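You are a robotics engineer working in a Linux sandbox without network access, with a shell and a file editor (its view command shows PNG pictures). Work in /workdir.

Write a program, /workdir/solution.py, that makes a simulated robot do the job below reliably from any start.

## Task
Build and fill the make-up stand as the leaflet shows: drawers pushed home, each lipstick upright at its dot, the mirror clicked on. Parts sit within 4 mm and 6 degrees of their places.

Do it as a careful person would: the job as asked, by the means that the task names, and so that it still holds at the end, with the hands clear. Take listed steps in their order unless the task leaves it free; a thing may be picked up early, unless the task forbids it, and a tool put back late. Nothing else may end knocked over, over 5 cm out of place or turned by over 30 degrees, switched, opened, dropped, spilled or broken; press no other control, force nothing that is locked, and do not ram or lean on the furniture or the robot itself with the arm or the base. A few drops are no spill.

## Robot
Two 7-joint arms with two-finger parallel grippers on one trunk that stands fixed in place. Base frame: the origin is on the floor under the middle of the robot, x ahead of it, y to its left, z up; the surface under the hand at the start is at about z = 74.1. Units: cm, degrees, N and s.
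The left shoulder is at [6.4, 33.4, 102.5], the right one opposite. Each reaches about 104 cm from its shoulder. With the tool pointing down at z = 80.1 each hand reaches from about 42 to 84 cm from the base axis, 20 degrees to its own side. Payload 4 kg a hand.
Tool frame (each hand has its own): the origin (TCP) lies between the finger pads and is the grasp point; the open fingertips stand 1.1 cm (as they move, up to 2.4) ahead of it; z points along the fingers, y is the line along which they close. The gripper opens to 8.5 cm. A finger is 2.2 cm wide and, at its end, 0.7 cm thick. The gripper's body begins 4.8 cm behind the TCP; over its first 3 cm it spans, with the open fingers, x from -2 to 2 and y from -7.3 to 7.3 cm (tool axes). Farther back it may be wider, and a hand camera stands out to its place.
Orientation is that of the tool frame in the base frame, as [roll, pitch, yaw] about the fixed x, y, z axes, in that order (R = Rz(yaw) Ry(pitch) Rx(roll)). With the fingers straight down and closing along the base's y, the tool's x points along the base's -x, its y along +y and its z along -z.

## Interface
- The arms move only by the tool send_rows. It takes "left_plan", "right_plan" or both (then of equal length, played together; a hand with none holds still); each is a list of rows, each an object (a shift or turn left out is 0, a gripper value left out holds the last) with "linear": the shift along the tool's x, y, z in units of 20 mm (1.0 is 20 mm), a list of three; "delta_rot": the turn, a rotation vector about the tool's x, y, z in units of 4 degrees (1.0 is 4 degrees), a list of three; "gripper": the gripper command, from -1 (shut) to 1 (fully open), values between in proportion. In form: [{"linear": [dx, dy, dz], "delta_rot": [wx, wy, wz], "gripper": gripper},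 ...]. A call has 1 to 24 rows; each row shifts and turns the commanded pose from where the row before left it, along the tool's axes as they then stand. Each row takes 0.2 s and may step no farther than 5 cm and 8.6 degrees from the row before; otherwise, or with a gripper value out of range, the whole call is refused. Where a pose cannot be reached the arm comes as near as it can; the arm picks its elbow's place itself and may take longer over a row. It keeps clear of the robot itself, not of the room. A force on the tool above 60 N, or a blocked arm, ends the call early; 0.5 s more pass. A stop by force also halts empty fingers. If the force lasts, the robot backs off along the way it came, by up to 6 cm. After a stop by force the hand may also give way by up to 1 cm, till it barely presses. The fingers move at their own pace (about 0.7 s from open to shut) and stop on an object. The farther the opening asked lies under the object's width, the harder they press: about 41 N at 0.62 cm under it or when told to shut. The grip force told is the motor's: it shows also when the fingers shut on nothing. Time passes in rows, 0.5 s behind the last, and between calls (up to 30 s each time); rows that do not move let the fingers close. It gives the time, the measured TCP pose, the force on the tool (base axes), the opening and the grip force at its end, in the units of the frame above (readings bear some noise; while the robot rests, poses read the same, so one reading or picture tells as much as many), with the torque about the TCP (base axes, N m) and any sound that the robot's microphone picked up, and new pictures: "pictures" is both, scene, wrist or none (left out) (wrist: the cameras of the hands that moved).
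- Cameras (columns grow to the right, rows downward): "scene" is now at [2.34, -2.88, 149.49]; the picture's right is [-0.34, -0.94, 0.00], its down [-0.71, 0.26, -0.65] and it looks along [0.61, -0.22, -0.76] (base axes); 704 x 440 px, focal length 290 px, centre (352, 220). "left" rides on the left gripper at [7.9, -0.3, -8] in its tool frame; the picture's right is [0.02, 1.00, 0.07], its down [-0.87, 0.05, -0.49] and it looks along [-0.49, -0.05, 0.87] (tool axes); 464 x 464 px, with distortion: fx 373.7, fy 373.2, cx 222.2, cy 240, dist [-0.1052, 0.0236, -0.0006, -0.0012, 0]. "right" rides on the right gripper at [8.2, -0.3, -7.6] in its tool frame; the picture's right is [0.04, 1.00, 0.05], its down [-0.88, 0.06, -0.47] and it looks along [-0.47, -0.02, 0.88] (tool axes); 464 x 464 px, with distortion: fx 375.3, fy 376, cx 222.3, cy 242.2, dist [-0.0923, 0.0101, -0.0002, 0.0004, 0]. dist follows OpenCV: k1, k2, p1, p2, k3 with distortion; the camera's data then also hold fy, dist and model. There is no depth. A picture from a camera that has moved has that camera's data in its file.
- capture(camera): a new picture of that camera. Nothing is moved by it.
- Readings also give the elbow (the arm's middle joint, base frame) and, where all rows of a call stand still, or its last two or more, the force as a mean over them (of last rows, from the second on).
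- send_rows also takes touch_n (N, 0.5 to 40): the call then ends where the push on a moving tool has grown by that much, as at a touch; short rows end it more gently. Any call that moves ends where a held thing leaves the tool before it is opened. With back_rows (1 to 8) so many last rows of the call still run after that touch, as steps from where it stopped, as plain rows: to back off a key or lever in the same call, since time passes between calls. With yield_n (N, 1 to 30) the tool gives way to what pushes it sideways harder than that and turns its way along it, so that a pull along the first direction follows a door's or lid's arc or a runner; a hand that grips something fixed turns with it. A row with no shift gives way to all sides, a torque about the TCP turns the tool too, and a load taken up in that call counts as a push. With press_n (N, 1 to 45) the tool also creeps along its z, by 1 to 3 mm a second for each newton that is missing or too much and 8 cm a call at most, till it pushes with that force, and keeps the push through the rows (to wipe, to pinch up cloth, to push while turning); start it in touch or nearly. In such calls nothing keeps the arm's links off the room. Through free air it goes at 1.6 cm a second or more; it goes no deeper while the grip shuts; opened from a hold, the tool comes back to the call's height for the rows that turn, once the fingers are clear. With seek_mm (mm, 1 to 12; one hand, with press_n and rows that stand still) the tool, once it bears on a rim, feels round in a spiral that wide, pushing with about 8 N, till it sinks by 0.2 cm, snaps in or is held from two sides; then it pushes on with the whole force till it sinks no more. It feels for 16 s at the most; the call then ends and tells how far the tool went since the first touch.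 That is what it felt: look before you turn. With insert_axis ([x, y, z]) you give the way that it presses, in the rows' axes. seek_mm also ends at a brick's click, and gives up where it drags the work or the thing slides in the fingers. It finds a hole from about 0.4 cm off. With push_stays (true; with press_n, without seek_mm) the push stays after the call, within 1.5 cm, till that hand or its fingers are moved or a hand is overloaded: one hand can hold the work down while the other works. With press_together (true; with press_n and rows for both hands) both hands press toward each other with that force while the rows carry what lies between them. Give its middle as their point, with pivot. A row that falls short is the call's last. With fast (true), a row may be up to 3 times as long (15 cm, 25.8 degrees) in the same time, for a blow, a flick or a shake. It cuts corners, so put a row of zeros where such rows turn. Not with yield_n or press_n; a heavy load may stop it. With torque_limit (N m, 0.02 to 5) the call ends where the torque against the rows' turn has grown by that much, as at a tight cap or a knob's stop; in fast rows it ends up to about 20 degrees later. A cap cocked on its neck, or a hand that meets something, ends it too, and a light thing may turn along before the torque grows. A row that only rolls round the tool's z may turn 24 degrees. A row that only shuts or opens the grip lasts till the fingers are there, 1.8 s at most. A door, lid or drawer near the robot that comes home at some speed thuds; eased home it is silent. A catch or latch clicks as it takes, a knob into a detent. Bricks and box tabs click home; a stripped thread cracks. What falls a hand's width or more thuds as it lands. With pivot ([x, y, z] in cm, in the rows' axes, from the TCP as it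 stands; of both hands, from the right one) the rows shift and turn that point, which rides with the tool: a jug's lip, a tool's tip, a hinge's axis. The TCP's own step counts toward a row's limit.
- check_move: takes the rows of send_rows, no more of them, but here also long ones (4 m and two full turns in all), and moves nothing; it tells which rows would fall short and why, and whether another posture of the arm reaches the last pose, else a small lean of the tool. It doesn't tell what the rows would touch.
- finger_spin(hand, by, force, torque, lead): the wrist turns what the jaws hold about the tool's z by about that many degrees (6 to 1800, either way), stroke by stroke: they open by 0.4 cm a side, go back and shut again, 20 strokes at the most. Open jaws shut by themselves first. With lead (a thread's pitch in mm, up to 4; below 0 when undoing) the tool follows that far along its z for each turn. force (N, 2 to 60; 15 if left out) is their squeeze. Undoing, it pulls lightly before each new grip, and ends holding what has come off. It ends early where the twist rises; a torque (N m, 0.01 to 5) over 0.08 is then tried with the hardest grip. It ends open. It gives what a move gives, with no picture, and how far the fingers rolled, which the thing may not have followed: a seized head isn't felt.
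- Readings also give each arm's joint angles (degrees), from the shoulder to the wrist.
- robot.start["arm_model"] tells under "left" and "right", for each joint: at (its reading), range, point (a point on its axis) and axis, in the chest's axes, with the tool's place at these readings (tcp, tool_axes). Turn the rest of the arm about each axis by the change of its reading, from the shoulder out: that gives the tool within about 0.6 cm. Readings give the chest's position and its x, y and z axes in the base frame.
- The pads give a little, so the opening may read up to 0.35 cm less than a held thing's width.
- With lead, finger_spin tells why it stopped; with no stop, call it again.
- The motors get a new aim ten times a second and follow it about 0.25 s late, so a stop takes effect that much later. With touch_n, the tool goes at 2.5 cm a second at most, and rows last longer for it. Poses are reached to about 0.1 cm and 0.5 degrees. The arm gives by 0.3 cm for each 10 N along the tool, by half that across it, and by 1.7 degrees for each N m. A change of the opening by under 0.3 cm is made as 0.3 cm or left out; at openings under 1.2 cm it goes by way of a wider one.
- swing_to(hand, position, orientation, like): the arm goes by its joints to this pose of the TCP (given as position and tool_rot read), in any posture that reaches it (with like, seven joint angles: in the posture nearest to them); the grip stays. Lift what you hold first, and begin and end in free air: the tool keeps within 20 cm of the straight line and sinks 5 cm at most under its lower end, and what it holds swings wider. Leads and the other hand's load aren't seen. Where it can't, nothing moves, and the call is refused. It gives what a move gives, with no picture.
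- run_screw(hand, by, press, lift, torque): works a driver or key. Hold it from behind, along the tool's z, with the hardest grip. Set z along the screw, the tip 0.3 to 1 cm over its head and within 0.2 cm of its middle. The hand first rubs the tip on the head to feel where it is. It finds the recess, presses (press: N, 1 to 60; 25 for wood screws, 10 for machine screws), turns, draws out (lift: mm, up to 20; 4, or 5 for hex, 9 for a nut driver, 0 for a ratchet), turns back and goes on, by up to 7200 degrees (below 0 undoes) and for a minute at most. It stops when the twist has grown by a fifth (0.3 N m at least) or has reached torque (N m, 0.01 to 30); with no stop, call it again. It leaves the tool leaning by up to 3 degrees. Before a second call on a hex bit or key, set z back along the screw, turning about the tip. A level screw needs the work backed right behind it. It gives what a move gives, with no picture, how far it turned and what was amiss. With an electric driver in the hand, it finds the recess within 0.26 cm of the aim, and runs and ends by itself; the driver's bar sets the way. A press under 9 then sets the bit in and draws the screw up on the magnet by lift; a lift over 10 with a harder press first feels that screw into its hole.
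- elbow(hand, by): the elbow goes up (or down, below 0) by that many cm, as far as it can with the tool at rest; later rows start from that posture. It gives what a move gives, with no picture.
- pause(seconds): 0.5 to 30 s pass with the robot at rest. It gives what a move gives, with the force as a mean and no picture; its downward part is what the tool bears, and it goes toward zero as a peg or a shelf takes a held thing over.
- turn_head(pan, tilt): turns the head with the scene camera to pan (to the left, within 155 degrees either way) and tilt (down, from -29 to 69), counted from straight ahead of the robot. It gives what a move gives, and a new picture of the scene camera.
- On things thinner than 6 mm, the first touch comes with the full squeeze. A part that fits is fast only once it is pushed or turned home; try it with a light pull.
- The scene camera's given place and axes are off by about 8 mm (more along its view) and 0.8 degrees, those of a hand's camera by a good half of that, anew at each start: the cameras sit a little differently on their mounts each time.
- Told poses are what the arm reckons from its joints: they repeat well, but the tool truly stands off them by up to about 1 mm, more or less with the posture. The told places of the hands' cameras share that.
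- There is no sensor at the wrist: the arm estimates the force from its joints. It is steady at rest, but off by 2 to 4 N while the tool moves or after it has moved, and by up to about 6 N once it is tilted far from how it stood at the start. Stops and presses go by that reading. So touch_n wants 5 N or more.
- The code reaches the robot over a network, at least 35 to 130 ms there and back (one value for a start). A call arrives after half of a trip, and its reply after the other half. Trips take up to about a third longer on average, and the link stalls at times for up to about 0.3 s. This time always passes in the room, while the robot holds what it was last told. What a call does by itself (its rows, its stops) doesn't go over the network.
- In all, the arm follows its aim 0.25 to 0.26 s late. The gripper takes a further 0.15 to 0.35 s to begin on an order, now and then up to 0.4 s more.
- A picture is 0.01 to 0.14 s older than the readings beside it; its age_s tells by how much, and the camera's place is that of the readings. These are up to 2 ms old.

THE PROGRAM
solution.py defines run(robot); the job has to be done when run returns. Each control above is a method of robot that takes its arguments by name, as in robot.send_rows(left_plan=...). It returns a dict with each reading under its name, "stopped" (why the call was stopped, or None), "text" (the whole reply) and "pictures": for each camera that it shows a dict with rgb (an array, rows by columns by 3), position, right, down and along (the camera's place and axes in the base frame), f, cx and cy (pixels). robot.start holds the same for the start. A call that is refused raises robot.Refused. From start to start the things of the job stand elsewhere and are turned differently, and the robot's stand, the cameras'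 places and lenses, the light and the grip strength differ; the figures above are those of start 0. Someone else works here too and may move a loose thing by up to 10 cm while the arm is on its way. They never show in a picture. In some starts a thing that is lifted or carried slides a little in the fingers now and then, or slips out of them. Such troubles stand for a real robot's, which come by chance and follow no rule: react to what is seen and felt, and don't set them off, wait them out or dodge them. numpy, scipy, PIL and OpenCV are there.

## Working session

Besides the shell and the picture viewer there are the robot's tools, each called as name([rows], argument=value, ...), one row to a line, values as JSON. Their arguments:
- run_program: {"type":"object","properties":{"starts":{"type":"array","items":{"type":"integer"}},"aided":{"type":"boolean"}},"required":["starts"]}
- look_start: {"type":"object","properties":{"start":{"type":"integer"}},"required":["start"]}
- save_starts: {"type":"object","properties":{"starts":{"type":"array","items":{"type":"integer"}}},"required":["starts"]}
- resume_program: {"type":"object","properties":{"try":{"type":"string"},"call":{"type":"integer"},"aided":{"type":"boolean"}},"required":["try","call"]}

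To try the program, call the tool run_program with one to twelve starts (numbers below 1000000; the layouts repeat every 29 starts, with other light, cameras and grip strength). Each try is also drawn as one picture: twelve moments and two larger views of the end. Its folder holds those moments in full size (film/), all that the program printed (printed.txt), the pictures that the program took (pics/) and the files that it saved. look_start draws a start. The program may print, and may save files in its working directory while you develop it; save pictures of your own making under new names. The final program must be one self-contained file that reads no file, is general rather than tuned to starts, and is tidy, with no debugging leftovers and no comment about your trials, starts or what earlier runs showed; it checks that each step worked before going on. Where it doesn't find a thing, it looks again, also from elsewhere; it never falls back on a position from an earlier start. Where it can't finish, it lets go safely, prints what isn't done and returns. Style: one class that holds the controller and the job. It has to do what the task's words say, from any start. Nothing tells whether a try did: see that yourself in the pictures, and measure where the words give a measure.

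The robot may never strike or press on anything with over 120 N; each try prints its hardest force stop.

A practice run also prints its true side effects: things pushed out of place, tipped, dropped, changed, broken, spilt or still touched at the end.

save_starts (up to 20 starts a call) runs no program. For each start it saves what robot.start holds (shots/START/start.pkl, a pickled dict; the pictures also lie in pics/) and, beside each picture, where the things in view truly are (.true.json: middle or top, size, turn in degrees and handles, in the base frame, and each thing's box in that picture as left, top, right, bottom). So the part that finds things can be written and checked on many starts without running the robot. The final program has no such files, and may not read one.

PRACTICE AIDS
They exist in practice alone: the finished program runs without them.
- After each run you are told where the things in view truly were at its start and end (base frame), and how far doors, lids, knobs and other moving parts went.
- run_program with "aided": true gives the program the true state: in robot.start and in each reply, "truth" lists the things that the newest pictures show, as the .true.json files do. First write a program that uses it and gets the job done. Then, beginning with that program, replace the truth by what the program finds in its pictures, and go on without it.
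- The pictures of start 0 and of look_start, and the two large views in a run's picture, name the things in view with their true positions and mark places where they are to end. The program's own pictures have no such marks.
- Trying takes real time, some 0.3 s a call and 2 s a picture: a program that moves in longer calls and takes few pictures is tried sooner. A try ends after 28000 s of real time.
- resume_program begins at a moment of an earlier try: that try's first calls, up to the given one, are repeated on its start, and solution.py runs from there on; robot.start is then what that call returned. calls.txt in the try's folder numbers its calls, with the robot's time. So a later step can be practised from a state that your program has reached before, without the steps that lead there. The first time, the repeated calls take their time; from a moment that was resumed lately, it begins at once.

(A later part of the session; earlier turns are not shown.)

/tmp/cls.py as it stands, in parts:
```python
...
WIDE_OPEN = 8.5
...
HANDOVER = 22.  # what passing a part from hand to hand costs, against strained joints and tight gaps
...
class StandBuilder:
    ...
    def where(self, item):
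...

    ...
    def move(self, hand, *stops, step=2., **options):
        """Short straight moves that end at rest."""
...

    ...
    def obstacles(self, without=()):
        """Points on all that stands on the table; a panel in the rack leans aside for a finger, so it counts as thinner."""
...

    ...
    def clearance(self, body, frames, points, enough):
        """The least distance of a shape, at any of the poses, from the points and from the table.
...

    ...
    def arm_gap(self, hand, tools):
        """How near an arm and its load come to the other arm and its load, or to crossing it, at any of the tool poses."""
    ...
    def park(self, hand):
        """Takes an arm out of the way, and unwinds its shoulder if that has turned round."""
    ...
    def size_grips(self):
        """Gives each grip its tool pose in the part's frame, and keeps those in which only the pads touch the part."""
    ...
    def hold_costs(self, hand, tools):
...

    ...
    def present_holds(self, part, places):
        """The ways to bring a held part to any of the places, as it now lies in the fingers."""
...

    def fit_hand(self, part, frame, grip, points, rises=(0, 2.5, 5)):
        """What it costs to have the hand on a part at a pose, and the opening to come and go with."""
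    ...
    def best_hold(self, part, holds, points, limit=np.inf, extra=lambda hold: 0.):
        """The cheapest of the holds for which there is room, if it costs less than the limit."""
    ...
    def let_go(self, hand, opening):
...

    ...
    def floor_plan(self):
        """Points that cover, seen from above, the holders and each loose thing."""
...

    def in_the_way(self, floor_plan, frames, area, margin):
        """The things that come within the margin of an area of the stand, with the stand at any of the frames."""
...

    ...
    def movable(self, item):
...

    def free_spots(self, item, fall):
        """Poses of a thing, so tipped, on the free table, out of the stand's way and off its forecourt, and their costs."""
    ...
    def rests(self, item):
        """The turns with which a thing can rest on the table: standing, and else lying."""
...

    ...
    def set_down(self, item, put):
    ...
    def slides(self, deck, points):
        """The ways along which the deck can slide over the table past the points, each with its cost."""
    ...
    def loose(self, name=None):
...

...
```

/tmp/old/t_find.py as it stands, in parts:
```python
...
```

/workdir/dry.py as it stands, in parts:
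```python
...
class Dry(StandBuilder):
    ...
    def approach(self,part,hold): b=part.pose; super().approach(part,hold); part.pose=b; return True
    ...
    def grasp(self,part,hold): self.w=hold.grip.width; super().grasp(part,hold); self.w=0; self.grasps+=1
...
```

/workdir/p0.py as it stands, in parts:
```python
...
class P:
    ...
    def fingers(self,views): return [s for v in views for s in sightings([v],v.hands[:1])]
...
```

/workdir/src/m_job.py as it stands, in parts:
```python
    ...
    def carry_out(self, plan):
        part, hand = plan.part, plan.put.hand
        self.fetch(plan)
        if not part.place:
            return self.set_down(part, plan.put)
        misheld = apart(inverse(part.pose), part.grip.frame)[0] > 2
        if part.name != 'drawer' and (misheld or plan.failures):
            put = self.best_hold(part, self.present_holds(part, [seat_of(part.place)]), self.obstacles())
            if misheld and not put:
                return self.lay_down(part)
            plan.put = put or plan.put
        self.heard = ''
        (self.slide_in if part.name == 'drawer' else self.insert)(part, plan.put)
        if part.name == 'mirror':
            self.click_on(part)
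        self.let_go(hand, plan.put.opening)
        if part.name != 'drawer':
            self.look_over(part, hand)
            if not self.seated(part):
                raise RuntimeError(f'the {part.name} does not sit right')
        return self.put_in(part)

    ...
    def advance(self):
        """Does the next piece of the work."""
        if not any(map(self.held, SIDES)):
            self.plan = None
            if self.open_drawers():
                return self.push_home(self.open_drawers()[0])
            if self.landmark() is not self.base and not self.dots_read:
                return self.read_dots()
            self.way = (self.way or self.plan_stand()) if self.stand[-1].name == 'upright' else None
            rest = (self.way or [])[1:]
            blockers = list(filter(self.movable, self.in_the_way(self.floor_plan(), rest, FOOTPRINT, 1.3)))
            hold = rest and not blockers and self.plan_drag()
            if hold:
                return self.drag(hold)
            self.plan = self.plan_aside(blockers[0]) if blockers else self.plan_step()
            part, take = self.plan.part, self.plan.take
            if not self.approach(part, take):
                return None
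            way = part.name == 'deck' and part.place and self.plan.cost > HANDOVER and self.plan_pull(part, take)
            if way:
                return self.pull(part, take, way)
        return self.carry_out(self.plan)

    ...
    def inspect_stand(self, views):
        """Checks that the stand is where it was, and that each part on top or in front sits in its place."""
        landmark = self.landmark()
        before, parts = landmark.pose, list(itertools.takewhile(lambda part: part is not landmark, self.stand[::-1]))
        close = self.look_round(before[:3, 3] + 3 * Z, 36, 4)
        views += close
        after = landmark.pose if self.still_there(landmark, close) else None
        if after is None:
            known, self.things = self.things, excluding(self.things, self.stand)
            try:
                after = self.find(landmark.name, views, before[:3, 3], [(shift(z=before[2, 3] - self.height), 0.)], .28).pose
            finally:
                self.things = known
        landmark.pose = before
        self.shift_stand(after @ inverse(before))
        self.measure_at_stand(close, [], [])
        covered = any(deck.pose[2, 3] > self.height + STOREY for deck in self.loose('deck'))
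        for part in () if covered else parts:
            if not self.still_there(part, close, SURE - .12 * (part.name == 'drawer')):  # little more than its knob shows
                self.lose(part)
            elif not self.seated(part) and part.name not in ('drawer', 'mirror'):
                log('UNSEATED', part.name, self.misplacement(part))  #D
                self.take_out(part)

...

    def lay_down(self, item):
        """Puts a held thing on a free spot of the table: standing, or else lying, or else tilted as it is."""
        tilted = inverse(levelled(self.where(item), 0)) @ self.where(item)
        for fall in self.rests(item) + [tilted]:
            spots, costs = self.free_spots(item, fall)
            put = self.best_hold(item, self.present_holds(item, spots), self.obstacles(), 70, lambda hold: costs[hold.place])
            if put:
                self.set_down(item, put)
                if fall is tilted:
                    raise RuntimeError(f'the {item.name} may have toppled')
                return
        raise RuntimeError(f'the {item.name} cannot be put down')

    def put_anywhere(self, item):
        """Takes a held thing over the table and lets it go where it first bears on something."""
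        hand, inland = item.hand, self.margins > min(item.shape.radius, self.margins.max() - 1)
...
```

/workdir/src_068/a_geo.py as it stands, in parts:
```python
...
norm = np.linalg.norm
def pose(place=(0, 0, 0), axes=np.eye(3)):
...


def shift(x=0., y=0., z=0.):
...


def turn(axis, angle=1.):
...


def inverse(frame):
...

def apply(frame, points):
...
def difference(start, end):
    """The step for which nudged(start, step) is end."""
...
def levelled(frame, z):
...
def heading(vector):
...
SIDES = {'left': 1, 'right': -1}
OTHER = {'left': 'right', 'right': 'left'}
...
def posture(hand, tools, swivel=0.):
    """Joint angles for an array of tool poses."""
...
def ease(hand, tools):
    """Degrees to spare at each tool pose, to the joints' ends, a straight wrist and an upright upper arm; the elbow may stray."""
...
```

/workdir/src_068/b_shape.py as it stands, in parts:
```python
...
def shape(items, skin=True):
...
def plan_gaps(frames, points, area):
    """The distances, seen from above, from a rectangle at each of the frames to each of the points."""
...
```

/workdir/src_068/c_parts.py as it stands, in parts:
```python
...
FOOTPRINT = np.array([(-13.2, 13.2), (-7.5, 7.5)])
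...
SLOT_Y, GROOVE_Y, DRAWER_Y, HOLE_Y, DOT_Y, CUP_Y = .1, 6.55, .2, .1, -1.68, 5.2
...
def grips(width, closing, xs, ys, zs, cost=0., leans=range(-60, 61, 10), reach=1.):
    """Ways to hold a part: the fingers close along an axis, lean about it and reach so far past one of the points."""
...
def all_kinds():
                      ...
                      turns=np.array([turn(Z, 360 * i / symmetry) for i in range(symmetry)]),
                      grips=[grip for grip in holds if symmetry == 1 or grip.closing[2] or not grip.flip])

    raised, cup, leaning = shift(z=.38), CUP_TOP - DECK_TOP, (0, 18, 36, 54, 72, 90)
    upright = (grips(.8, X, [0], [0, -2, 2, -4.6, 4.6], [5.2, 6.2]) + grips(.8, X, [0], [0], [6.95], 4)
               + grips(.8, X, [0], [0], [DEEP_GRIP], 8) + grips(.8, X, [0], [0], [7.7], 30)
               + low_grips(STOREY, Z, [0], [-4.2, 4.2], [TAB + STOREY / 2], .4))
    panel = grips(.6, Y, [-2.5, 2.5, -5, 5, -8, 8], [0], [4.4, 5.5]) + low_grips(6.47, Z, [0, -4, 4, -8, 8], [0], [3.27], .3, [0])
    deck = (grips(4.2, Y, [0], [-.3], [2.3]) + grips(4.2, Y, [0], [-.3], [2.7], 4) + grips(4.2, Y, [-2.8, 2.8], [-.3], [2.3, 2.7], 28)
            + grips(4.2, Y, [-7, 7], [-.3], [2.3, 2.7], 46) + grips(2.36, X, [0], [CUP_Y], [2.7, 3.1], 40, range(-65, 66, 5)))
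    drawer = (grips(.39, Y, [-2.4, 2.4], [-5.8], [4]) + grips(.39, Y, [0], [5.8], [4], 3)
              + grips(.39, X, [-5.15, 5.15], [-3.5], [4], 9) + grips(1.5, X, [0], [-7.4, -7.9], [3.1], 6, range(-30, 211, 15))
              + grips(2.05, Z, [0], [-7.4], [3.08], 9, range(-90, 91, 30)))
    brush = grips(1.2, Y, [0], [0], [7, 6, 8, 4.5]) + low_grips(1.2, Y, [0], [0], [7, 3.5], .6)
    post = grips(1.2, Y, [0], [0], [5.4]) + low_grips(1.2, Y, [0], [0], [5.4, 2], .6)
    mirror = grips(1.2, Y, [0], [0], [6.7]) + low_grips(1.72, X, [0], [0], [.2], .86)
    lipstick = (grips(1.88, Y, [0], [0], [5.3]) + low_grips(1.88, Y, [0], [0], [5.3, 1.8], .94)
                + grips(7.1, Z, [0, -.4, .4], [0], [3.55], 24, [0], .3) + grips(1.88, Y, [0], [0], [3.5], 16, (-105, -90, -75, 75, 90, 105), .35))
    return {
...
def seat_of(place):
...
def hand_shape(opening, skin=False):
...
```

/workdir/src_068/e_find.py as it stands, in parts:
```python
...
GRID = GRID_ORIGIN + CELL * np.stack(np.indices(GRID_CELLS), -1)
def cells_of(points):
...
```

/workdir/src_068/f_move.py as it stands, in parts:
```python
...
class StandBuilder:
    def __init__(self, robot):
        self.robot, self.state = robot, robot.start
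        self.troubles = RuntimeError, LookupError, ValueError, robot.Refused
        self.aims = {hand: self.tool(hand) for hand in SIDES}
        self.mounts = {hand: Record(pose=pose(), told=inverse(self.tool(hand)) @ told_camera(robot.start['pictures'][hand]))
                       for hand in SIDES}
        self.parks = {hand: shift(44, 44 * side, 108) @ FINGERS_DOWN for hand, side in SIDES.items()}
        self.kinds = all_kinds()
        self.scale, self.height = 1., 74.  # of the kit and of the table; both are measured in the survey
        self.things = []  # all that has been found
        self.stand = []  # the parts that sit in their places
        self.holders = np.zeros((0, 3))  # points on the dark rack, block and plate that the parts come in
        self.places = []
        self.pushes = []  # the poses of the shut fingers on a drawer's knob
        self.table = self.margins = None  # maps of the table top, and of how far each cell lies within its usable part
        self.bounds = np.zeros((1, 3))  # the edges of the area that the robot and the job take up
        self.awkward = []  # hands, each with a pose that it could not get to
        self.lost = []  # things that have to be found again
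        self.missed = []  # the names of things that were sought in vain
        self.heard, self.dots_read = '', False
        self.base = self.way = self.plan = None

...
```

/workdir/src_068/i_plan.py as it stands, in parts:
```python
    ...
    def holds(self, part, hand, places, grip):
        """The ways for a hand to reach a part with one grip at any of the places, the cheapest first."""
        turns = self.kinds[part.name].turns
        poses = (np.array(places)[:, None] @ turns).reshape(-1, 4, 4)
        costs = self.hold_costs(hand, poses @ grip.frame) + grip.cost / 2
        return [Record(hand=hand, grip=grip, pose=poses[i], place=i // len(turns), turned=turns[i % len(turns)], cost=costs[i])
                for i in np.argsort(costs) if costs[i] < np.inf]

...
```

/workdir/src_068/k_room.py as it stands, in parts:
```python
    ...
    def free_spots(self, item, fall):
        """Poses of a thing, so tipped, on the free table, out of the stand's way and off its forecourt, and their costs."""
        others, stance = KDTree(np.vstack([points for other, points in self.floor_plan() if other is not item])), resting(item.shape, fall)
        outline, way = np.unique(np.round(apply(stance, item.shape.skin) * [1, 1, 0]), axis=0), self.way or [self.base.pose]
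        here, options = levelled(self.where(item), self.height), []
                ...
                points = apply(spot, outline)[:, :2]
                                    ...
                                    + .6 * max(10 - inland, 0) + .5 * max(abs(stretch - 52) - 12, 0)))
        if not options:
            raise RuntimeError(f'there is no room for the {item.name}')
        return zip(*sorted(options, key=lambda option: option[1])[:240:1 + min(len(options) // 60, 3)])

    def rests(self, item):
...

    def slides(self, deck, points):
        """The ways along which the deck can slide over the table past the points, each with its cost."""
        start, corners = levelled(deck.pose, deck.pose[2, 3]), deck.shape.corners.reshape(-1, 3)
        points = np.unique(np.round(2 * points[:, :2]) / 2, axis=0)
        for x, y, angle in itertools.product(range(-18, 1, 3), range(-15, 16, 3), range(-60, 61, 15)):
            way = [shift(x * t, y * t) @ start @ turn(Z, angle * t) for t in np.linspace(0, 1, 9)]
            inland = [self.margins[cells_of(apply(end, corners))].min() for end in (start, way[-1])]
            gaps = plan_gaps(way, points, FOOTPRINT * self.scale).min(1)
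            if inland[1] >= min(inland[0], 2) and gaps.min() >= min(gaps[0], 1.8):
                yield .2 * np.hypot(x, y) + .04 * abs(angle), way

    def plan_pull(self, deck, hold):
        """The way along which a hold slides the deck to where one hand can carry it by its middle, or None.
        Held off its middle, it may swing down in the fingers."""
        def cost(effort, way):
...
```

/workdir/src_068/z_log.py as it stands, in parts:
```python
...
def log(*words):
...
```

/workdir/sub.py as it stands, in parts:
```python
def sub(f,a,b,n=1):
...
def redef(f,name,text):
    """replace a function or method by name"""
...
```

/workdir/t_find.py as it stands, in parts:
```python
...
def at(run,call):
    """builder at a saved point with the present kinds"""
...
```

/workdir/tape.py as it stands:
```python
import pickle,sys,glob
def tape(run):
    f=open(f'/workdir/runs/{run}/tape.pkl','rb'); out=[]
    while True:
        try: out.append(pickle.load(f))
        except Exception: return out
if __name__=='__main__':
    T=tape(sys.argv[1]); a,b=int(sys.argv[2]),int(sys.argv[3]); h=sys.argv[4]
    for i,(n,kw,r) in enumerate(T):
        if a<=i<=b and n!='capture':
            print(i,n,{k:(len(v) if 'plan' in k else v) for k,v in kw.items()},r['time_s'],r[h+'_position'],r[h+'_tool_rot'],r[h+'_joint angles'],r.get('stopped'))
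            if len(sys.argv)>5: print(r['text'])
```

```bash
cd /workdir && cat > t_dk.py <<'EOF'
from t_find import *
import dev
for run,call in (('068_start171',195),):
  p=at(run,call); p.size_grips()
  deck=p.loose('deck')[0]; deck.place=[q for q in p.places if q.name=='deck'][0]
  mov=[t for t in p.loose() if p.movable(t)]
  pts=p.obstacles([deck]+mov)
  sl=list(p.slides(deck,pts)); print(len(sl))
  middles = np.array([grip.frame for grip in p.kinds['deck'].grips if norm(grip.point[:2]) < 1])
  puts={hand: p.hold_costs(hand, seat_of(deck.place) @ middles) for hand in SIDES}
  print({h:v.min() for h,v in puts.items()})
  fp=[(i,q) for i,q in p.floor_plan() if p.movable(i)]
  r=sorted([(round(e+min((p.hold_costs(h,w[-1]@middles)+puts[h]).min() for h in SIDES),1), round(e,1), w[-1][:2,3].round().tolist(), round(heading(w[-1][:,0])), [i.name[:5] for i in p.in_the_way(fp,w,FOOTPRINT,1.8)]) for e,w in sl], key=lambda t:t[0]+6*len(t[-1]))
  for x in r[:12]: print(x)
  import cv2
  im=np.full((700,1100,3),255,np.uint8)
  P=lambda q:(int((70-q[1])*8),int((115-q[0])*8))
  for q in GRID[p.margins>0][::3]: cv2.circle(im,P(q),1,(220,220,220),-1)
  for q in p.obstacles()[::3]: cv2.circle(im,P(q),1,(0,0,0),-1)
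  cv2.imwrite('v/a.jpg',im)
EOF
python t_dk.py 2>&1 | tail -40 | cut -c1-220
```

```text
7
{'left': np.float64(0.14817332951153456), 'right': np.float64(1.723958950031302)}
(np.float64(25.9), np.float64(5.5), [89.0, -9.0], -129, [])
(np.float64(inf), np.float64(5.9), [83.0, -9.0], 111, ['ruby ', 'rose '])
(np.float64(inf), np.float64(5.6), [86.0, -9.0], 111, ['rose '])
(np.float64(inf), np.float64(5.1), [86.0, -6.0], 111, ['rose '])
(np.float64(inf), np.float64(4.6), [86.0, -3.0], 111, ['rose '])
(np.float64(inf), np.float64(2.5), [89.0, -0.0], 141, ['rose '])
(np.float64(inf), np.float64(0.0), [92.0, 6.0], 171, [])
```

View /workdir/v/a.jpg

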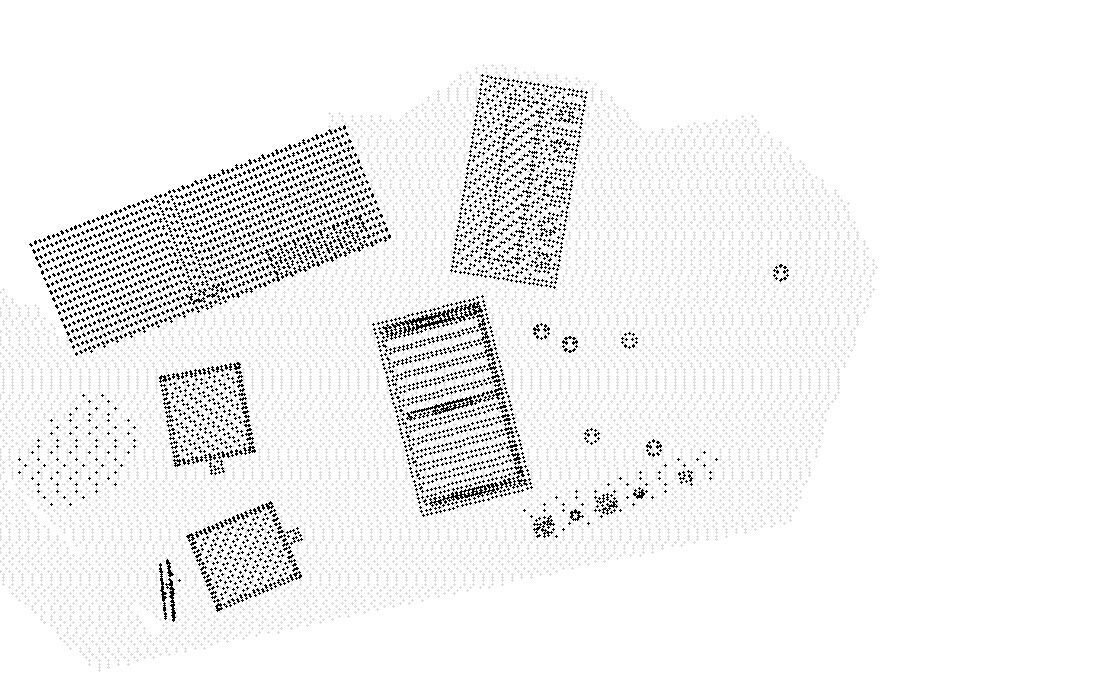

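```bash
cd /workdir && cat > e30.py <<'EOF'
from sub import *
redef('k','slides','''
    def slides(self, deck, points):
        """The ways along which the deck can slide over the table past the points, straight or first sideways, each with its cost."""
        start, corners = levelled(deck.pose, deck.pose[2, 3]), deck.shape.corners.reshape(-1, 3)
        points = np.unique(np.round(2 * points[:, :2]) / 2, axis=0)
        for x, y, angle in itertools.product(range(-18, 1, 3), range(-18, 19, 3), range(-60, 61, 15)):
            inland = [self.margins[cells_of(apply(end, corners))].min() for end in (start, shift(x, y) @ start @ turn(Z, angle))]
            for bend in (1, 3) if inland[1] >= min(inland[0], 2) else ():
                way = [shift(x * t ** bend, y * t) @ start @ turn(Z, angle * t) for t in np.linspace(0, 1, 9)]
                gaps = plan_gaps(way, points, FOOTPRINT * self.scale).min(1)
                if gaps.min() >= min(gaps[0], 1.8):
                    yield .2 * np.hypot(x, y) + .04 * abs(angle) + bend - 1, way
                    break
''')
redef('k','plan_pull','''
    def plan_pull(self, deck):
        """A hold, with its way, by which to slide the deck to where one hand can carry it by its middle, or None.
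        Held off its middle, it may swing down in the fingers."""
        def cost(effort, way):
            return effort + min((self.hold_costs(hand, way[-1] @ middles) + puts[hand]).min() for hand in SIDES)

        def along_the_way(hold):
            tools = way @ hold.grip.frame
            worst = self.hold_costs(hold.hand, tools).max()
            return worst if worst < 25 and self.clearance(hand_shape(WIDE_OPEN - 2), tools, points, 1.5) > 1 else np.inf

        offered = self.kinds['deck'].grips
        middles = np.array([grip.frame for grip in offered if norm(grip.point[:2]) < 1])
        puts, points = {hand: self.hold_costs(hand, seat_of(deck.place) @ middles) for hand in SIDES}, self.obstacles([deck])
        holds = sorted((hold for hand in SIDES for grip in offered for hold in self.holds(deck, hand, [deck.pose], grip)),
                       key=lambda hold: hold.cost)
        for effort, way in sorted(self.slides(deck, points), key=lambda slide: cost(*slide)):
            if not effort or cost(effort, way) > 30:
                break
            best = self.best_hold(deck, [Record(**vars(hold), way=way) for hold in holds], points, extra=along_the_way)
            if best:
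                log('PULL', cost(effort, way), difference(way[0], way[-1]), best.hand, best.grip.point, best.grip.lean, best.cost)  #D
                return best
        return None
''')
redef('k','pull','''
    def pull(self, deck, hold):
        if self.approach(deck, hold):
            self.grasp(deck, hold)
            tools = hold.way @ inverse(hold.way[0]) @ self.aims[hold.hand]
            if self.arm_gap(hold.hand, tools) < 5:
                self.park(OTHER[hold.hand])
            self.move(hold.hand, *tools, step=.5, touch_n=15)
            self.let_go(hold.hand, hold.opening)
''')
sub('m','''            part, take = self.plan.part, self.plan.take
            if not self.approach(part, take):
                return None
            way = part.name == 'deck' and part.place and self.plan.cost > HANDOVER and self.plan_pull(part, take)
            if way:
                return self.pull(part, take, way)
''','''            part = self.plan.part
            hold = part.name == 'deck' and part.place and self.plan.cost > HANDOVER and self.plan_pull(part)
            if hold:
                return self.pull(part, hold)
            if not self.approach(part, self.plan.take):
                return None
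''')
sub('m','''        for part in () if covered else parts:
            if not self.still_there''','''        for part in () if covered else parts:
            if part.name == 'post' and self.places[-1].part:  # the mirror on it tells more
                continue
            if not self.still_there''')
sub('f','RuntimeError, LookupError, ValueError, robot.Refused','RuntimeError, LookupError, ValueError, AttributeError, robot.Refused')
EOF
python e30.py; cat dry.py
```

```text
import sys,os; os.environ['OMP_NUM_THREADS']=os.environ['OPENBLAS_NUM_THREADS']='1'
import dev
from dev import *
class Dry(StandBuilder):
    def picture(self,hand):
        return Record(told=self.tool(hand)@self.mounts[hand].told,name=hand)
    def lower(self,*a): r=super().lower(*a); self.state["stopped"]="touch"; return r
    def approach(self,part,hold): b=part.pose; super().approach(part,hold); part.pose=b; return True
    def measure(self,views,items,spreads,*a,**k):
        for t in items:
            if not t.hand and getattr(t,'place',None) and t.name!='drawer':
                S=min(seat_of(t.place)@self.kinds[t.name].turns,key=lambda f:apart(f,t.pose)[1])
                if apart(S,t.pose)[0]<.5: t.pose=S
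        if len(views)<2 and len(items)>1: self.blind.append(items[0].name)
        return [1.]*len(items)
    def grasp(self,part,hold): self.w=hold.grip.width; super().grasp(part,hold); self.w=0; self.grasps+=1
    def best_guess(self,*a): pass
    def advance(self):
        if len(self.stand)>int(os.environ.get('UPTO',99)): raise EOFError
        return super().advance()
    def read_dots(self): self.dots_read=True
    def inspect_stand(self,*a): pass
class Fake:
    class Refused(Exception): pass
    def __init__(self,p): self.p=p; self.rows=0
    def check_move(self,**kw): return dict(text='')
    def elbow(self,**kw): return self.p.state
    def send_rows(self,**kw):
        p=self.p; s=dict(p.state,stopped=None,text='',heard='snap'); LOG.calls+=1
        for h in SIDES:
            if h+'_plan' in kw:
                T=p.tool(h)
                for r in kw[h+'_plan']:
                    st=np.r_[np.array(r['linear'])*2,np.array(r['delta_rot'])*4]; assert norm(st[:3])<5 and norm(st[3:])<8.6,st
                    T=nudged(T,st); self.rows+=1
                    if 'gripper' in r: s[h+'_opening']=max((r['gripper']+1)/2*8.5,p.w if r['gripper']==-1 else 0)
                s[h+'_position']=T[:3,3]; s[h+'_tool_rot']=Rotation.from_matrix(T[:3,:3]).as_euler('xyz',degrees=True); s[h+'_joint angles']=posture(h,[T])[0]
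        return s
def one(i):
    LOG.file=open(f'/workdir/w/dry{i}.txt','w'); LOG.calls=0; LOG.t0=t0=time.time(); dev.log_point=lambda s,*w: log('POINT',*w); dev.log_play=lambda *a:0; dev.sightings=lambda *a:0; dev.support=lambda *a:(1,99); dev.fit=lambda *a:Record(support=1,amount=99)
    p=ready(f'/workdir/w/{i}.pkl'); p.__class__=Dry; p.robot=Fake(p); p.w=0; p.grasps=0; p.blind=[]; p.state=dict(p.state)
    for h,side in SIDES.items():
        p.parks[h]=shift(44,side*max(44,side*p.base.pose[1,3]+42),108)@FINGERS_DOWN; T=p.aims[h]=p.parks[h].copy()
        p.state.update({h+'_position':T[:3,3],h+'_tool_rot':Rotation.from_matrix(T[:3,:3]).as_euler('xyz',degrees=True),h+'_joint angles':posture(h,[T])[0]})
    c=GRID_ORIGIN+2*CELL*np.argwhere((distance_map(np.vstack([apply(t.pose,t.shape.skin[norm(t.shape.skin,axis=1)<3.5]) for t in p.things if t.name in PANELS]))<1.4)[::2,::2]); p.holders=np.vstack([p.holders]+[np.c_[c,np.full(len(c),p.height+z)] for z in (.9,2.6)])
    p.bounds=ConvexHull(np.vstack([p.obstacles()]+[(shoulder(h),p.parks[h][:3,3]) for h in SIDES])[:,:2]).equations
    err=''
    try: p.work()
    except EOFError: err=' | '.join(' '.join(l.split()[2:]).replace('CHOSEN deck ','')[:48]+(' H' if 'meet [' in l else '') for l in open(LOG.file.name) if 'CHOSEN deck' in l or 'PULL' in l)
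    except Exception as e: err=repr(e)+' in '+'>'.join(f.name for f in traceback.extract_tb(e.__traceback__)[2:]); log(traceback.format_exc()); pickle.dump({k:v for k,v in p.__dict__.items() if k!='robot'},open(f'/workdir/w/fail{i}.pkl','wb'))
    L=open(LOG.file.name).read().split('\n'); C=[l.split() for l in L if 'CHOSEN' in l]
    hard=[f"{w[3]}{float(w[-1]):.0f}{'' if w[-3]=='None' else 'H'}" for w in C if float(w[-1])>24]
    faults=[round(float(l.split()[5]),1) for l in L if 'travel fault' in l and float(l.split()[5])>4]
    return f"{i}: {len(p.stand)-1}/19 grasps {p.grasps} drags {sum('DRAG' in l for l in L)} rows {p.robot.rows} {time.time()-t0:.0f}s {' '.join(hard)} faults {faults} {'blind '+str(p.blind) if p.blind else ''} {err}"
if __name__=='__main__':
    import multiprocessing as mp
    ids=sys.argv[1:] or sorted((os.path.basename(f)[:-4] for f in glob.glob('/workdir/w/[0-9]*.pkl')),key=int)
    with mp.Pool(2) as P:
        for r in P.imap(one,ids): print(r,flush=True)
```

```bash
cd /workdir && cat > e31.py <<'EOF'
from sub import *
redef('k','pull','''
    def pull(self, deck, hold):
        self.plan.take = hold
        if self.arm_gap(hold.hand, hold.way @ hold.grip.frame) < 5:
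            self.park(OTHER[hold.hand])
        if self.approach(deck, hold):
            self.grasp(deck, hold)
            self.move(hold.hand, *hold.way @ inverse(hold.way[0]) @ self.aims[hold.hand], step=.5, touch_n=15)
            self.let_go(hold.hand, hold.opening)
''')
sub('k','''        if not options:
            raise RuntimeError(f'there is no room for the {item.name}')
        return zip(*sorted(options, key=lambda option: option[1])[:240:1 + min(len(options) // 60, 3)])
''','''        options = sorted(options, key=lambda option: option[1])[:240:1 + min(len(options) // 60, 3)]
        return [spot for spot, _ in options], [cost for _, cost in options]
''')
sub('i',"poses = (np.array(places)[:, None] @ turns).reshape(-1, 4, 4)","poses = (np.reshape(places, (-1, 1, 4, 4)) @ turns).reshape(-1, 4, 4)")
redef('m','lay_down','''
    def lay_down(self, item):
        """Puts a held thing on a free spot of the table: standing, or else lying, or else tilted as it is.
        Tells whether there was such a spot."""
        tilted = inverse(levelled(self.where(item), 0)) @ self.where(item)
        for fall in self.rests(item) + [tilted]:
            spots, costs = self.free_spots(item, fall)
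            put = self.best_hold(item, self.present_holds(item, spots), self.obstacles(), 70, lambda hold: costs[hold.place])
            if put:
                self.set_down(item, put)
                if fall is tilted:
                    raise RuntimeError(f'the {item.name} may have toppled')
                return True
        return False
''')
sub('m','''            if misheld and not put:
                return self.lay_down(part)
''','''            if misheld and not put and self.lay_down(part):
                return None
''')
EOF
python e31.py; python build.py; time UPTO=5 timeout 570 python dry.py 26 25 27 28 1 14 2>&1 | cut -c1-330
```

```text
2649 lines
26: 5/19 grasps 6 drags 1 rows 887 31s deck67 faults []  left [7 -0.3 2.7] 30 31.16 5.30 left [7 -0.3 2.7
25: 5/19 grasps 6 drags 0 rows 794 23s deck53 deck32 faults []  right [0 5.2 3.1] -30 28.61 4.70 right [0 5.2 3. | PULL 21.89 [13.41 -0.51 0 0 0 15] right [0 5.2 3 | left [0 -0.3 2.7] 50 14.07 4.70 left [0 -0.3 2.7
27: 5/19 grasps 7 drags 1 rows 954 25s deck51 faults []  right [0 5.2 3.1] 30 25.45 4.60 right [0 5.2 3.1 | PULL 6.92 [-3.85 -1.77 0 0 0 45] right [0 5.2 3. | right [0 -0.3 2.7] -20 8.66 4.70 right [0 -0.3 2
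28: 5/19 grasps 6 drags 0 rows 697 27s deck50 faults []  right [2.8 -0.3 2.7] 30 28.09 5.40 right [2.8 -0 | PULL 5.79 [2.37 -5.51 0 0 0 -15] right [0 -0.3 2 | right [0 -0.3 2.7] 20 8.54 4.70 right [0 -0.3 2.
1: 5/19 grasps 9 drags 1 rows 1080 27s deck36 faults []  right [0 -0.3 2.7] -30 21.20 4.80 right [0 -0.3  | PULL 4.26 [-4.95 -4.53 0 0 0 15] right [0 5.2 3. | right [0 -0.3 2.7] -10 7.81 4.80 right [0 -0.3 2
14: 5/19 grasps 7 drags 1 rows 927 30s deck61 faults []  right [0 5.2 3.1] -10 32.26 4.70 right [0 5.2 3. | PULL 6.15 [-2.66 12.45 0 0 0 30] right [0 5.2 3. | right [0 -0.3 2.3] 10 6.52 4.90 right [0 -0.3 2.
real	1m28.713s
user	2m41.678s
sys	0m0.422s
```

```bash
cd /workdir && cat > t_dk.py <<'EOF'
from t_find import *
import dev
for run,call in (('068_start171',195),('060_start142',None)):
  if call is None:
      call=int([l for l in open(f'runs/{run}/log.txt') if 'CHOSEN deck' in l][0].split()[0])
  p=at(run,call); p.size_grips()
  deck=p.loose('deck')[0]; deck.place=[q for q in p.places if q.name=='deck'][0]
  print(deck.pose[:2,3],heading(deck.pose[:,0]), p.base.pose[:2,3],heading(p.base.pose[:,0]))
  for mov in ([],[t for t in p.loose() if p.movable(t)]):
    pts=p.obstacles([deck]+mov)
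    sl=list(p.slides(deck,pts)); print(len(sl))
    middles = np.array([grip.frame for grip in p.kinds['deck'].grips if norm(grip.point[:2]) < 1])
    puts={hand: p.hold_costs(hand, seat_of(deck.place) @ middles) for hand in SIDES}
    fp=[(i,q) for i,q in p.floor_plan() if p.movable(i)]
    r=sorted([(round(e+min((p.hold_costs(h,w[-1]@middles)+puts[h]).min() for h in SIDES),1), round(e,1), w[-1][:2,3].round().tolist(), round(heading(w[-1][:,0])), [i.name[:5] for i in p.in_the_way(fp,w,FOOTPRINT,1.8)]) for e,w in sl], key=lambda t:t[0]+6*len(t[-1]))
    for x in r[:4]: print(x)
  holds = sorted((hold for hand in SIDES for grip in p.kinds['deck'].grips for hold in p.holds(deck, hand, [deck.pose], grip)), key=lambda hold: hold.cost)
  for h in holds[:12]: print(h.hand,h.grip.point,h.grip.lean,round(h.cost-h.grip.cost/2,1),p.fit_hand(deck,h.pose,h.grip,p.obstacles([deck])))
  h=p.plan_pull(deck); print(h and (h.hand,h.grip.point,h.way[-1][:2,3]))
EOF
python t_dk.py 2>&1 | tail -60 | cut -c1-220
```

```text
[92.36  5.51] 170.8393184655526 [64.2  13.42] -165.49143512099374
7
(np.float64(21.0), np.float64(8.2), [86.0, -12.0], -129, [])
(np.float64(22.2), np.float64(7.6), [86.0, -9.0], -129, [])
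(np.float64(25.9), np.float64(5.5), [89.0, -9.0], -129, [])
(np.float64(29.0), np.float64(6.9), [89.0, -6.0], -129, [])
104
(np.float64(12.3), np.float64(6.6), [83.0, -12.0], -174, ['cocoa'])
(np.float64(13.6), np.float64(7.5), [80.0, -12.0], -159, ['cocoa'])
(np.float64(13.6), np.float64(7.6), [80.0, -9.0], -144, ['cocoa'])
(np.float64(13.8), np.float64(8.0), [77.0, -9.0], -144, ['cocoa'])
left [ 0.  -0.3  2.7] 40 8.1 (np.float64(4.07555951542132), np.float64(4.6))
left [ 0.  -0.3  2.7] 40 11.7 (inf, np.float64(6.3))
left [ 7.  -0.3  2.7] 30 3.0 (np.float64(2.3199684936190996), np.float64(5.3))
left [ 7.  -0.3  2.7] 30 10.2 (inf, None)
None
[92.45  5.55] 170.86431619611628 [64.24 13.35] -165.27127391442664
8
(np.float64(22.4), np.float64(7.6), [86.0, -9.0], -129, [])
(np.float64(22.7), np.float64(5.7), [89.0, -3.0], -144, [])
(np.float64(21.2), np.float64(8.2), [86.0, -12.0], -129, ['plum '])
(np.float64(29.7), np.float64(6.9), [89.0, -6.0], -129, [])
103
(np.float64(12.5), np.float64(6.6), [83.0, -12.0], 156, ['cocoa'])
(np.float64(12.6), np.float64(6.6), [83.0, -12.0], -174, ['cocoa'])
(np.float64(13.4), np.float64(7.5), [80.0, -12.0], -159, ['cocoa'])
(np.float64(13.4), np.float64(7.6), [80.0, -9.0], -144, ['cocoa'])
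left [ 0.  -0.3  2.7] 40 8.2 (np.float64(4.115129660835239), np.float64(4.6))
left [ 0.  -0.3  2.7] 40 11.8 (inf, np.float64(6.3))
left [ 7.  -0.3  2.7] 30 2.9 (np.float64(2.30531609528976), np.float64(5.3))
left [ 7.  -0.3  2.7] 30 10.3 (inf, None)
None
```

```bash
cd /workdir && sed -n 78,99p src/c_parts.py; sed -n 150,260p src/c_parts.py; cat > t_dk.py <<'EOF'
from t_find import *
import dev
for run,call in (('068_start171',195),):
  p=at(run,call)
  p.kinds['deck'].grips=grips(4.2,Y,[0,1.4,2.8,4.4],[-.3],[2.7],0,range(24,44,3))
  p.size_grips()
  deck=p.loose('deck')[0]; deck.place=[q for q in p.places if q.name=='deck'][0]
  for g in p.kinds['deck'].grips:
      t=np.array([deck.pose@g.frame, seat_of(deck.place)@g.frame])
      print(g.point,g.lean,g.flip,p.hold_costs('left',t).round(1),ease('left',t).round(1),posture('left',t).round()[:,[3,5]].tolist(), p.fit_hand(deck,deck.pose,g,p.obstacles([deck]))[0])
EOF
python t_dk.py 2>&1 | tail -60 | cut -c1-220
```

```text
def grips(width, closing, xs, ys, zs, cost=0., leans=range(-60, 61, 10), reach=1.):
    """Ways to hold a part: the fingers close along an axis, lean about it and reach so far past one of the points."""
    return [Record(width=width, closing=closing, point=np.array(point, float), lean=lean, flip=flip, reach=reach,
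                   cost=cost + .6 * norm(np.abs(point) - np.abs([xs[0], ys[0], zs[0]])),
                   axes=aligning(Y, closing) @ turn(Y, lean) @ FINGERS_DOWN @ turn(Z, flip))
            for point in itertools.product(xs, ys, zs) for flip in (0, 180) for lean in leans]


def low_grips(width, closing, xs, ys, zs, height, downs=(-90, 90)):
    """Grips for a fallen part, whose points lie at that height above the table; at the leans in downs the tool points down."""
    return [grip for down in downs for tilt in (0, -15, 15, -30, 30) for slope in [np.radians(abs(tilt))]
            for grip in grips(width, closing, xs, ys, zs, 8 + .15 * abs(tilt) / height, [down + tilt],
                              (.95 * height - .14 - 1.1 * np.sin(slope)) / np.cos(slope))]


def tipped(axis, *angles):
    return [turn(axis, angle) for angle in angles]


PUSHES = grips(0, X, [0], [-13], [3.5], leans=range(-30, 61, 15)) + grips(0, Y, [0], [-13], [3], 2, range(-45, 46, 15))


def fingertip(opening):
    """How far the fingertips stand ahead of the TCP."""
    return np.sqrt(5.749 ** 2 - (opening / 2 - .57) ** 2) - 3.3


@functools.lru_cache(maxsize=None)
def hand_shape(opening, skin=False):
    gap, tip = opening / 2, fingertip(opening)
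    boxes = [(2, 6.3 + gap / 4, (-9.8, -4.75)), ((-5.4, -3), 1.5, (-12.3, -8.2)),
             ((6.4, 9.9), 1.7, (-11.6, -7.6)), ((3, 8), 1.7, (-14, -10.5)), ((3.8, 7.6), 4.7, (-17, -14))]
    items = rod(0, 0, (-14, -8.5), 3.9, '', False) + rod(0, 0, (-36, -14), 4.9, '', False)
    for side in (-1, 1):
        def span(inner, outer):
            return side * inner, side * min(outer, 7.4)

        boxes += [(1.1, span(gap, gap + .7), (tip - 3.75, tip)), (.8, span(gap + .1, gap + 1.25), (tip - 4.2, tip - .65)),
                  (1.35, span(gap + .1, gap + 3), (tip - 5.8, tip - 4.2)),
                  (1.95, span(gap + .1, gap + 1.4), (tip - 5.8, tip - 4.4)),
                  (1.95, span(.7 * gap + .2, gap + 4.4), (-4.75, tip - 5.6))]
        for x, y in ((1.103, .156), (1.103, .664), (-1.088, .005)):
            items += line((x, side * (gap + y), tip - 3.4), (x, side * (gap + y), tip - .5), step=.2)
        items += line((-.7, side * gap, tip + .01), (.7, side * gap, tip + .01), step=.15)
        for x, z in ((1.06, tip - .272), (1.1, tip - 3.732)):
            items += line((x, side * (gap + .18), z), (x, side * (gap + .6), z), step=.05)
    return shape(items + sum((box(*limits, '', False) for limits in boxes), []), skin)
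[ 0.  -0.3  2.7] 24 0 [inf 4.3] [-21.4  42.6] [[1.0, 68.0], [92.0, 31.0]] 4.075559515421313
[ 0.  -0.3  2.7] 27 0 [inf 4.4] [-21.4  33.2] [[1.0, 65.0], [95.0, 29.0]] 4.075559515421332
[ 0.  -0.3  2.7] 30 0 [inf 4.8] [-21.4  24. ] [[1.0, 61.0], [97.0, 27.0]] 4.075559515421336
[ 0.  -0.3  2.7] 33 0 [inf  8.] [-12.4  15. ] [[10.0, 53.0], [100.0, 26.0]] 4.0755595154213164
[ 0.  -0.3  2.7] 36 0 [19.8 13.7] [2.4 7. ] [[24.0, 41.0], [102.0, 27.0]] 4.075559515421329
[ 0.  -0.3  2.7] 39 0 [13. inf] [10.8  1. ] [[33.0, 32.0], [104.0, 28.0]] 19.989957415851883
[ 0.  -0.3  2.7] 24 180 [inf 1.7] [-21.4  42.6] [[1.0, 68.0], [92.0, 31.0]] 4.0755595154213164
[ 0.  -0.3  2.7] 27 180 [inf 2.1] [-21.4  33.2] [[1.0, 65.0], [95.0, 29.0]] 4.075559515421332
[ 0.  -0.3  2.7] 30 180 [inf  3.] [-21.4  24. ] [[1.0, 61.0], [97.0, 27.0]] 4.075559515421336
[ 0.  -0.3  2.7] 33 180 [inf 6.6] [-12.4  15. ] [[10.0, 53.0], [100.0, 26.0]] 4.0755595154213164
[ 0.  -0.3  2.7] 36 180 [16.2 12.8] [2.4 7. ] [[24.0, 41.0], [102.0, 27.0]] 4.075559515421329
[ 0.  -0.3  2.7] 39 180 [9.4 inf] [10.8  1. ] [[33.0, 32.0], [104.0, 28.0]] 4.075559515421325
[ 1.4 -0.3  2.7] 24 0 [inf 4.2] [-21.4  40.8] [[1.0, 68.0], [94.0, 31.0]] 4.075559515421325
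[ 1.4 -0.3  2.7] 27 0 [inf 4.3] [-21.4  31.4] [[1.0, 65.0], [97.0, 28.0]] 4.0755595154213164
[ 1.4 -0.3  2.7] 30 0 [inf 5.1] [-15.6  22.3] [[6.0, 58.0], [99.0, 27.0]] 4.075559515421313
[ 1.4 -0.3  2.7] 39 0 [9.3 inf] [17.4  0.6] [[39.0, 28.0], [106.0, 28.0]] inf
[ 1.4 -0.3  2.7] 42 0 [7.9 inf] [22.8  0.3] [[45.0, 22.0], [108.0, 30.0]] inf
[ 1.4 -0.3  2.7] 24 180 [inf 1.7] [-21.4  40.8] [[1.0, 68.0], [94.0, 31.0]] 4.07555951542132
[ 1.4 -0.3  2.7] 27 180 [inf 2.2] [-21.4  31.4] [[1.0, 65.0], [97.0, 28.0]] 4.0755595154213164
[ 1.4 -0.3  2.7] 30 180 [inf 3.4] [-15.6  22.3] [[6.0, 58.0], [99.0, 27.0]] 4.075559515421313
[ 1.4 -0.3  2.7] 39 180 [5.7 inf] [17.4  0.6] [[39.0, 28.0], [106.0, 28.0]] 4.829608169694858
[ 1.4 -0.3  2.7] 42 180 [4.3 inf] [22.8  0.3] [[45.0, 22.0], [108.0, 30.0]] 4.467467382166413
[ 2.8 -0.3  2.7] 24 0 [inf 4.2] [-21.4  39. ] [[1.0, 68.0], [96.0, 30.0]] 2.0755610485244254
[ 2.8 -0.3  2.7] 27 0 [inf 4.3] [-21.4  29.8] [[1.0, 65.0], [99.0, 28.0]] 5.743233704952857
[ 2.8 -0.3  2.7] 30 0 [inf 5.4] [ 0.6 20.8] [[23.0, 49.0], [101.0, 27.0]] inf
[ 2.8 -0.3  2.7] 33 0 [14.4  9.5] [ 7.8 12.3] [[32.0, 40.0], [104.0, 26.0]] inf
[ 2.8 -0.3  2.7] 36 0 [10.1 15.4] [14.8  4.9] [[39.0, 32.0], [106.0, 27.0]] inf
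[ 2.8 -0.3  2.7] 24 180 [inf 1.7] [-21.4  39. ] [[1.0, 68.0], [96.0, 30.0]] 2.0755610485244267
[ 2.8 -0.3  2.7] 27 180 [inf 2.2] [-21.4  29.8] [[1.0, 65.0], [99.0, 28.0]] 2.2429289441017723
[ 2.8 -0.3  2.7] 30 180 [inf 3.8] [ 0.6 20.8] [[23.0, 49.0], [101.0, 27.0]] 2.3199684936190277
[ 2.8 -0.3  2.7] 33 180 [9.  8.3] [10.2 12.3] [[32.0, 40.0], [104.0, 26.0]] 2.2889132050862266
[ 2.8 -0.3  2.7] 36 180 [ 5.3 14.7] [17.3  4.9] [[39.0, 32.0], [106.0, 27.0]] 2.488061557458549
[ 4.4 -0.3  2.7] 24 0 [inf 4.1] [-21.4  37. ] [[1.0, 68.0], [98.0, 30.0]] inf
[ 4.4 -0.3  2.7] 27 0 [inf 4.2] [ 0.5 28. ] [[23.0, 52.0], [101.0, 28.0]] inf
[ 4.4 -0.3  2.7] 30 0 [15.3  5.9] [ 6.3 19.2] [[32.0, 43.0], [103.0, 27.0]] inf
[ 4.4 -0.3  2.7] 39 0 [6.9 inf] [28.3  0.4] [[51.0, 22.0], [110.0, 29.0]] inf
[ 4.4 -0.3  2.7] 42 0 [9.7 inf] [16.7  1.9] [[55.0, 16.0], [111.0, 32.0]] inf
[ 4.4 -0.3  2.7] 24 180 [inf 1.8] [-21.4  37. ] [[1.0, 68.0], [98.0, 30.0]] 2.8004050915971646
[ 4.4 -0.3  2.7] 27 180 [inf 2.3] [ 0.5 28. ] [[23.0, 52.0], [101.0, 28.0]] 2.8004050915971823
[ 4.4 -0.3  2.7] 30 180 [8.5 4.4] [10.4 19.2] [[32.0, 43.0], [103.0, 27.0]] 2.8004050915971823
[ 4.4 -0.3  2.7] 39 180 [3.3 inf] [28.3  0.4] [[51.0, 22.0], [110.0, 29.0]] 3.439070446099621
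[ 4.4 -0.3  2.7] 42 180 [6.1 inf] [16.7  1.9] [[55.0, 16.0], [111.0, 32.0]] 3.559508983800544
```

```bash
cd /workdir && cat > e32.py <<'EOF'
from sub import *
sub('c','''    deck = (grips(4.2, Y, [0], [-.3], [2.3]) + grips(4.2, Y, [0], [-.3], [2.7], 4) + grips(4.2, Y, [-2.8, 2.8], [-.3], [2.3, 2.7], 28)
            + grips(4.2, Y, [-7, 7], [-.3], [2.3, 2.7], 46) + grips(2.36, X, [0], [CUP_Y], [2.7, 3.1], 40, range(-65, 66, 5)))
''','''    finely = range(-65, 66, 5)
    deck = (grips(4.2, Y, [0], [-.3], [2.3]) + grips(4.2, Y, [0], [-.3], [2.7], 4, finely)
            + grips(4.2, Y, [-2.8, 2.8], [-.3], [2.3, 2.7], 28, finely) + grips(4.2, Y, [-7, 7], [-.3], [2.3, 2.7], 56)
            + grips(2.36, X, [0], [CUP_Y], [2.7, 3.1], 40, finely))
''')
EOF
python e32.py; python build.py; time UPTO=5 timeout 575 python dry.py 2>&1 | sed 's/ -0.3 / /g; s/grasps//; s/faults \[\]//; s/rows [0-9]*//' | cut -c1-210
```

```text
2651 lines
0: 5/19  7 drags 1  25s    right [0 2.3] 0 6.02 4.70 right [0 2.3
1: 5/19  9 drags 1  26s deck36   right [0 2.7] -30 21.20 4.80 right [0  | PULL 4.08 [-4.95 -4.53 0 0 0 0] right [0 5.2 3.1 | right [0 2.7] -15 8.36 4.80 right [0 2
2: 5/19  6 drags 1  35s    right [0 2.7] 30 10.15 4.80 right [0 2
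3: 5/19  8 drags 1  25s    right [0 2.3] 0 8.93 4.70 right [0 2.3
4: 5/19  8 drags 1  25s    right [0 2.3] 0 8.38 4.80 right [0 2.3
5: 5/19  6 drags 0  25s deck101H deck27 faults [5.4]  right [0 5.2 3.1] 55 35.48 4.70 left [7 2.7 H | PULL 16.53 [-0.34 -8.99 0 0 0 -30] right [0 5.2  | right [0 2.7] 35 16.54 4.80 right [0 2
6: 5/19  7 drags 1  22s deck28   right [0 2.7] 35 17.42 4.90 right [0 2 | PULL 5.36 [6.61 6.81 0 0 0 15] right [0 2.7 | right [0 2.3] 10 9.04 4.90 right [0 2.
7: 5/19  8 drags 1  23s    left [0 2.7] 40 9.49 4.80 left [0 2.7]
8: 5/19  7 drags 1  32s deck57   right [0 5.2 2.7] 0 26.26 4.60 right [0 5.2 2.7] | PULL 5.08 [-5.88 7.45 0 0 0 0] right [0 2.7 | right [0 2.3] 0 4.77 4.70 right [0 2.3
9: 5/19  9 drags 1  33s deck66H   right [-2.8 2.7] -35 19.82 5.50 left [2.8 - H
10: 5/19  7 drags 0  24s back28H deck25   right [0 2.7] 20 17.70 4.70 right [0 2 | PULL 3.33 [0.66 5.96 0 0 0 0] right [0 2.7] | right [0 2.3] 0 8.78 4.70 right [0 2.3
11: 5/19  8 drags 1  30s    right [0 2.7] -35 11.55 4.70 right [0 
12: 5/19  8 drags 2  22s    right [0 2.7] 30 10.12 4.80 right [0 2
13: 5/19  8 drags 1  25s    right [0 2.3] 0 6.34 4.80 right [0 2.3
14: 5/19  7 drags 1  31s deck61   right [0 5.2 3.1] -10 32.26 4.70 right [0 5.2 3. | PULL 6.15 [-2.66 12.45 0 0 0 30] right [0 5.2 3. | right [0 2.3] 10 6.52 4.90 right [0 2.
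15: 5/19  6 drags 1  19s    right [0 2.7] -15 6.90 4.60 right [0 2
16: 5/19  5 drags 0  20s    right [0 2.7] 15 10.25 4.70 right [0 2
17: 5/19  6 drags 1  21s    right [0 2.3] 0 4.40 4.60 right [0 2.3
18: 5/19  7 drags 1  27s    right [0 2.7] 40 10.47 4.80 right [0 2
19: 5/19  8 drags 1  24s back30H   right [0 2.7] 25 11.38 4.70 right [0 2
20: 5/19  6 drags 0  26s deck63H   right [-2.8 2.7] -30 19.21 5.30 left [2.8 - H | PULL 7.50 [-6.62 -1.08 0 0 0 -30] right [0  | right [0 2.7] -10 10.52 4.60 right [0 
21: 5/19  8 drags 1  32s deck85H deck25   right [0 5.2 3.1] -40 24.79 4.70 left [-7 2 H | PULL 16.42 [1.27 8.91 0 0 0 60] right [0 5.2 3.1 | right [0 2.7] 45 14.11 4.80 right [0 2 | PULL 9.39 [1.12 -2.78 0 0 0 
22: 5/19  7 drags 1  26s    right [0 2.3] 0 5.24 4.90 right [0 2.3
23: 5/19  8 drags 1  29s deck48   right [0 5.2 3.1] 25 22.64 4.60 right [0 5.2 3.1 | PULL 8.44 [-13.18 -7.16 0 0 0 45] right [0 5.2 3 | right [0 2.3] 0 6.10 4.60 right [0 2.3
24: 5/19  6 drags 0  23s deck44   right [0 5.2 3.1] -10 22.10 4.60 right [0 5.2 3. | PULL 7.14 [0.05 6 0 0 0 45] right [0 5.2 3.1] -1 | right [0 2.7] 10 7.81 4.60 right [0 2.
25: 5/19  6 drags 0  24s deck53 deck31 faults [4.8]  right [0 5.2 3.1] -30 28.61 4.70 right [0 5.2 3. | PULL 21.89 [13.41 -0.51 0 0 0 15] right [0 5.2 3 | left [0 2.7] 45 12.83 4.70 left [0 2.7
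26: 5/19  6 drags 1  30s deck61   left [2.8 2.7] 35 25.57 5.30 left [2.8 -0.3
27: 5/19  7 drags 1  24s deck51   right [0 5.2 3.1] 30 25.45 4.60 right [0 5.2 3.1 | PULL 6.61 [-3.85 -1.77 0 0 0 45] right [0 5.2 3. | right [0 2.7] -25 7.86 4.70 right [0 2
28: 5/19  6 drags 0  25s deck40   right [0 2.7] 35 19.15 4.70 right [0 2 | PULL 5.79 [2.37 -5.51 0 0 0 -15] right [0 2 | right [0 2.7] 20 8.54 4.70 right [0 2.
real	6m24.490s
user	12m25.204s
sys	0m1.165s
```

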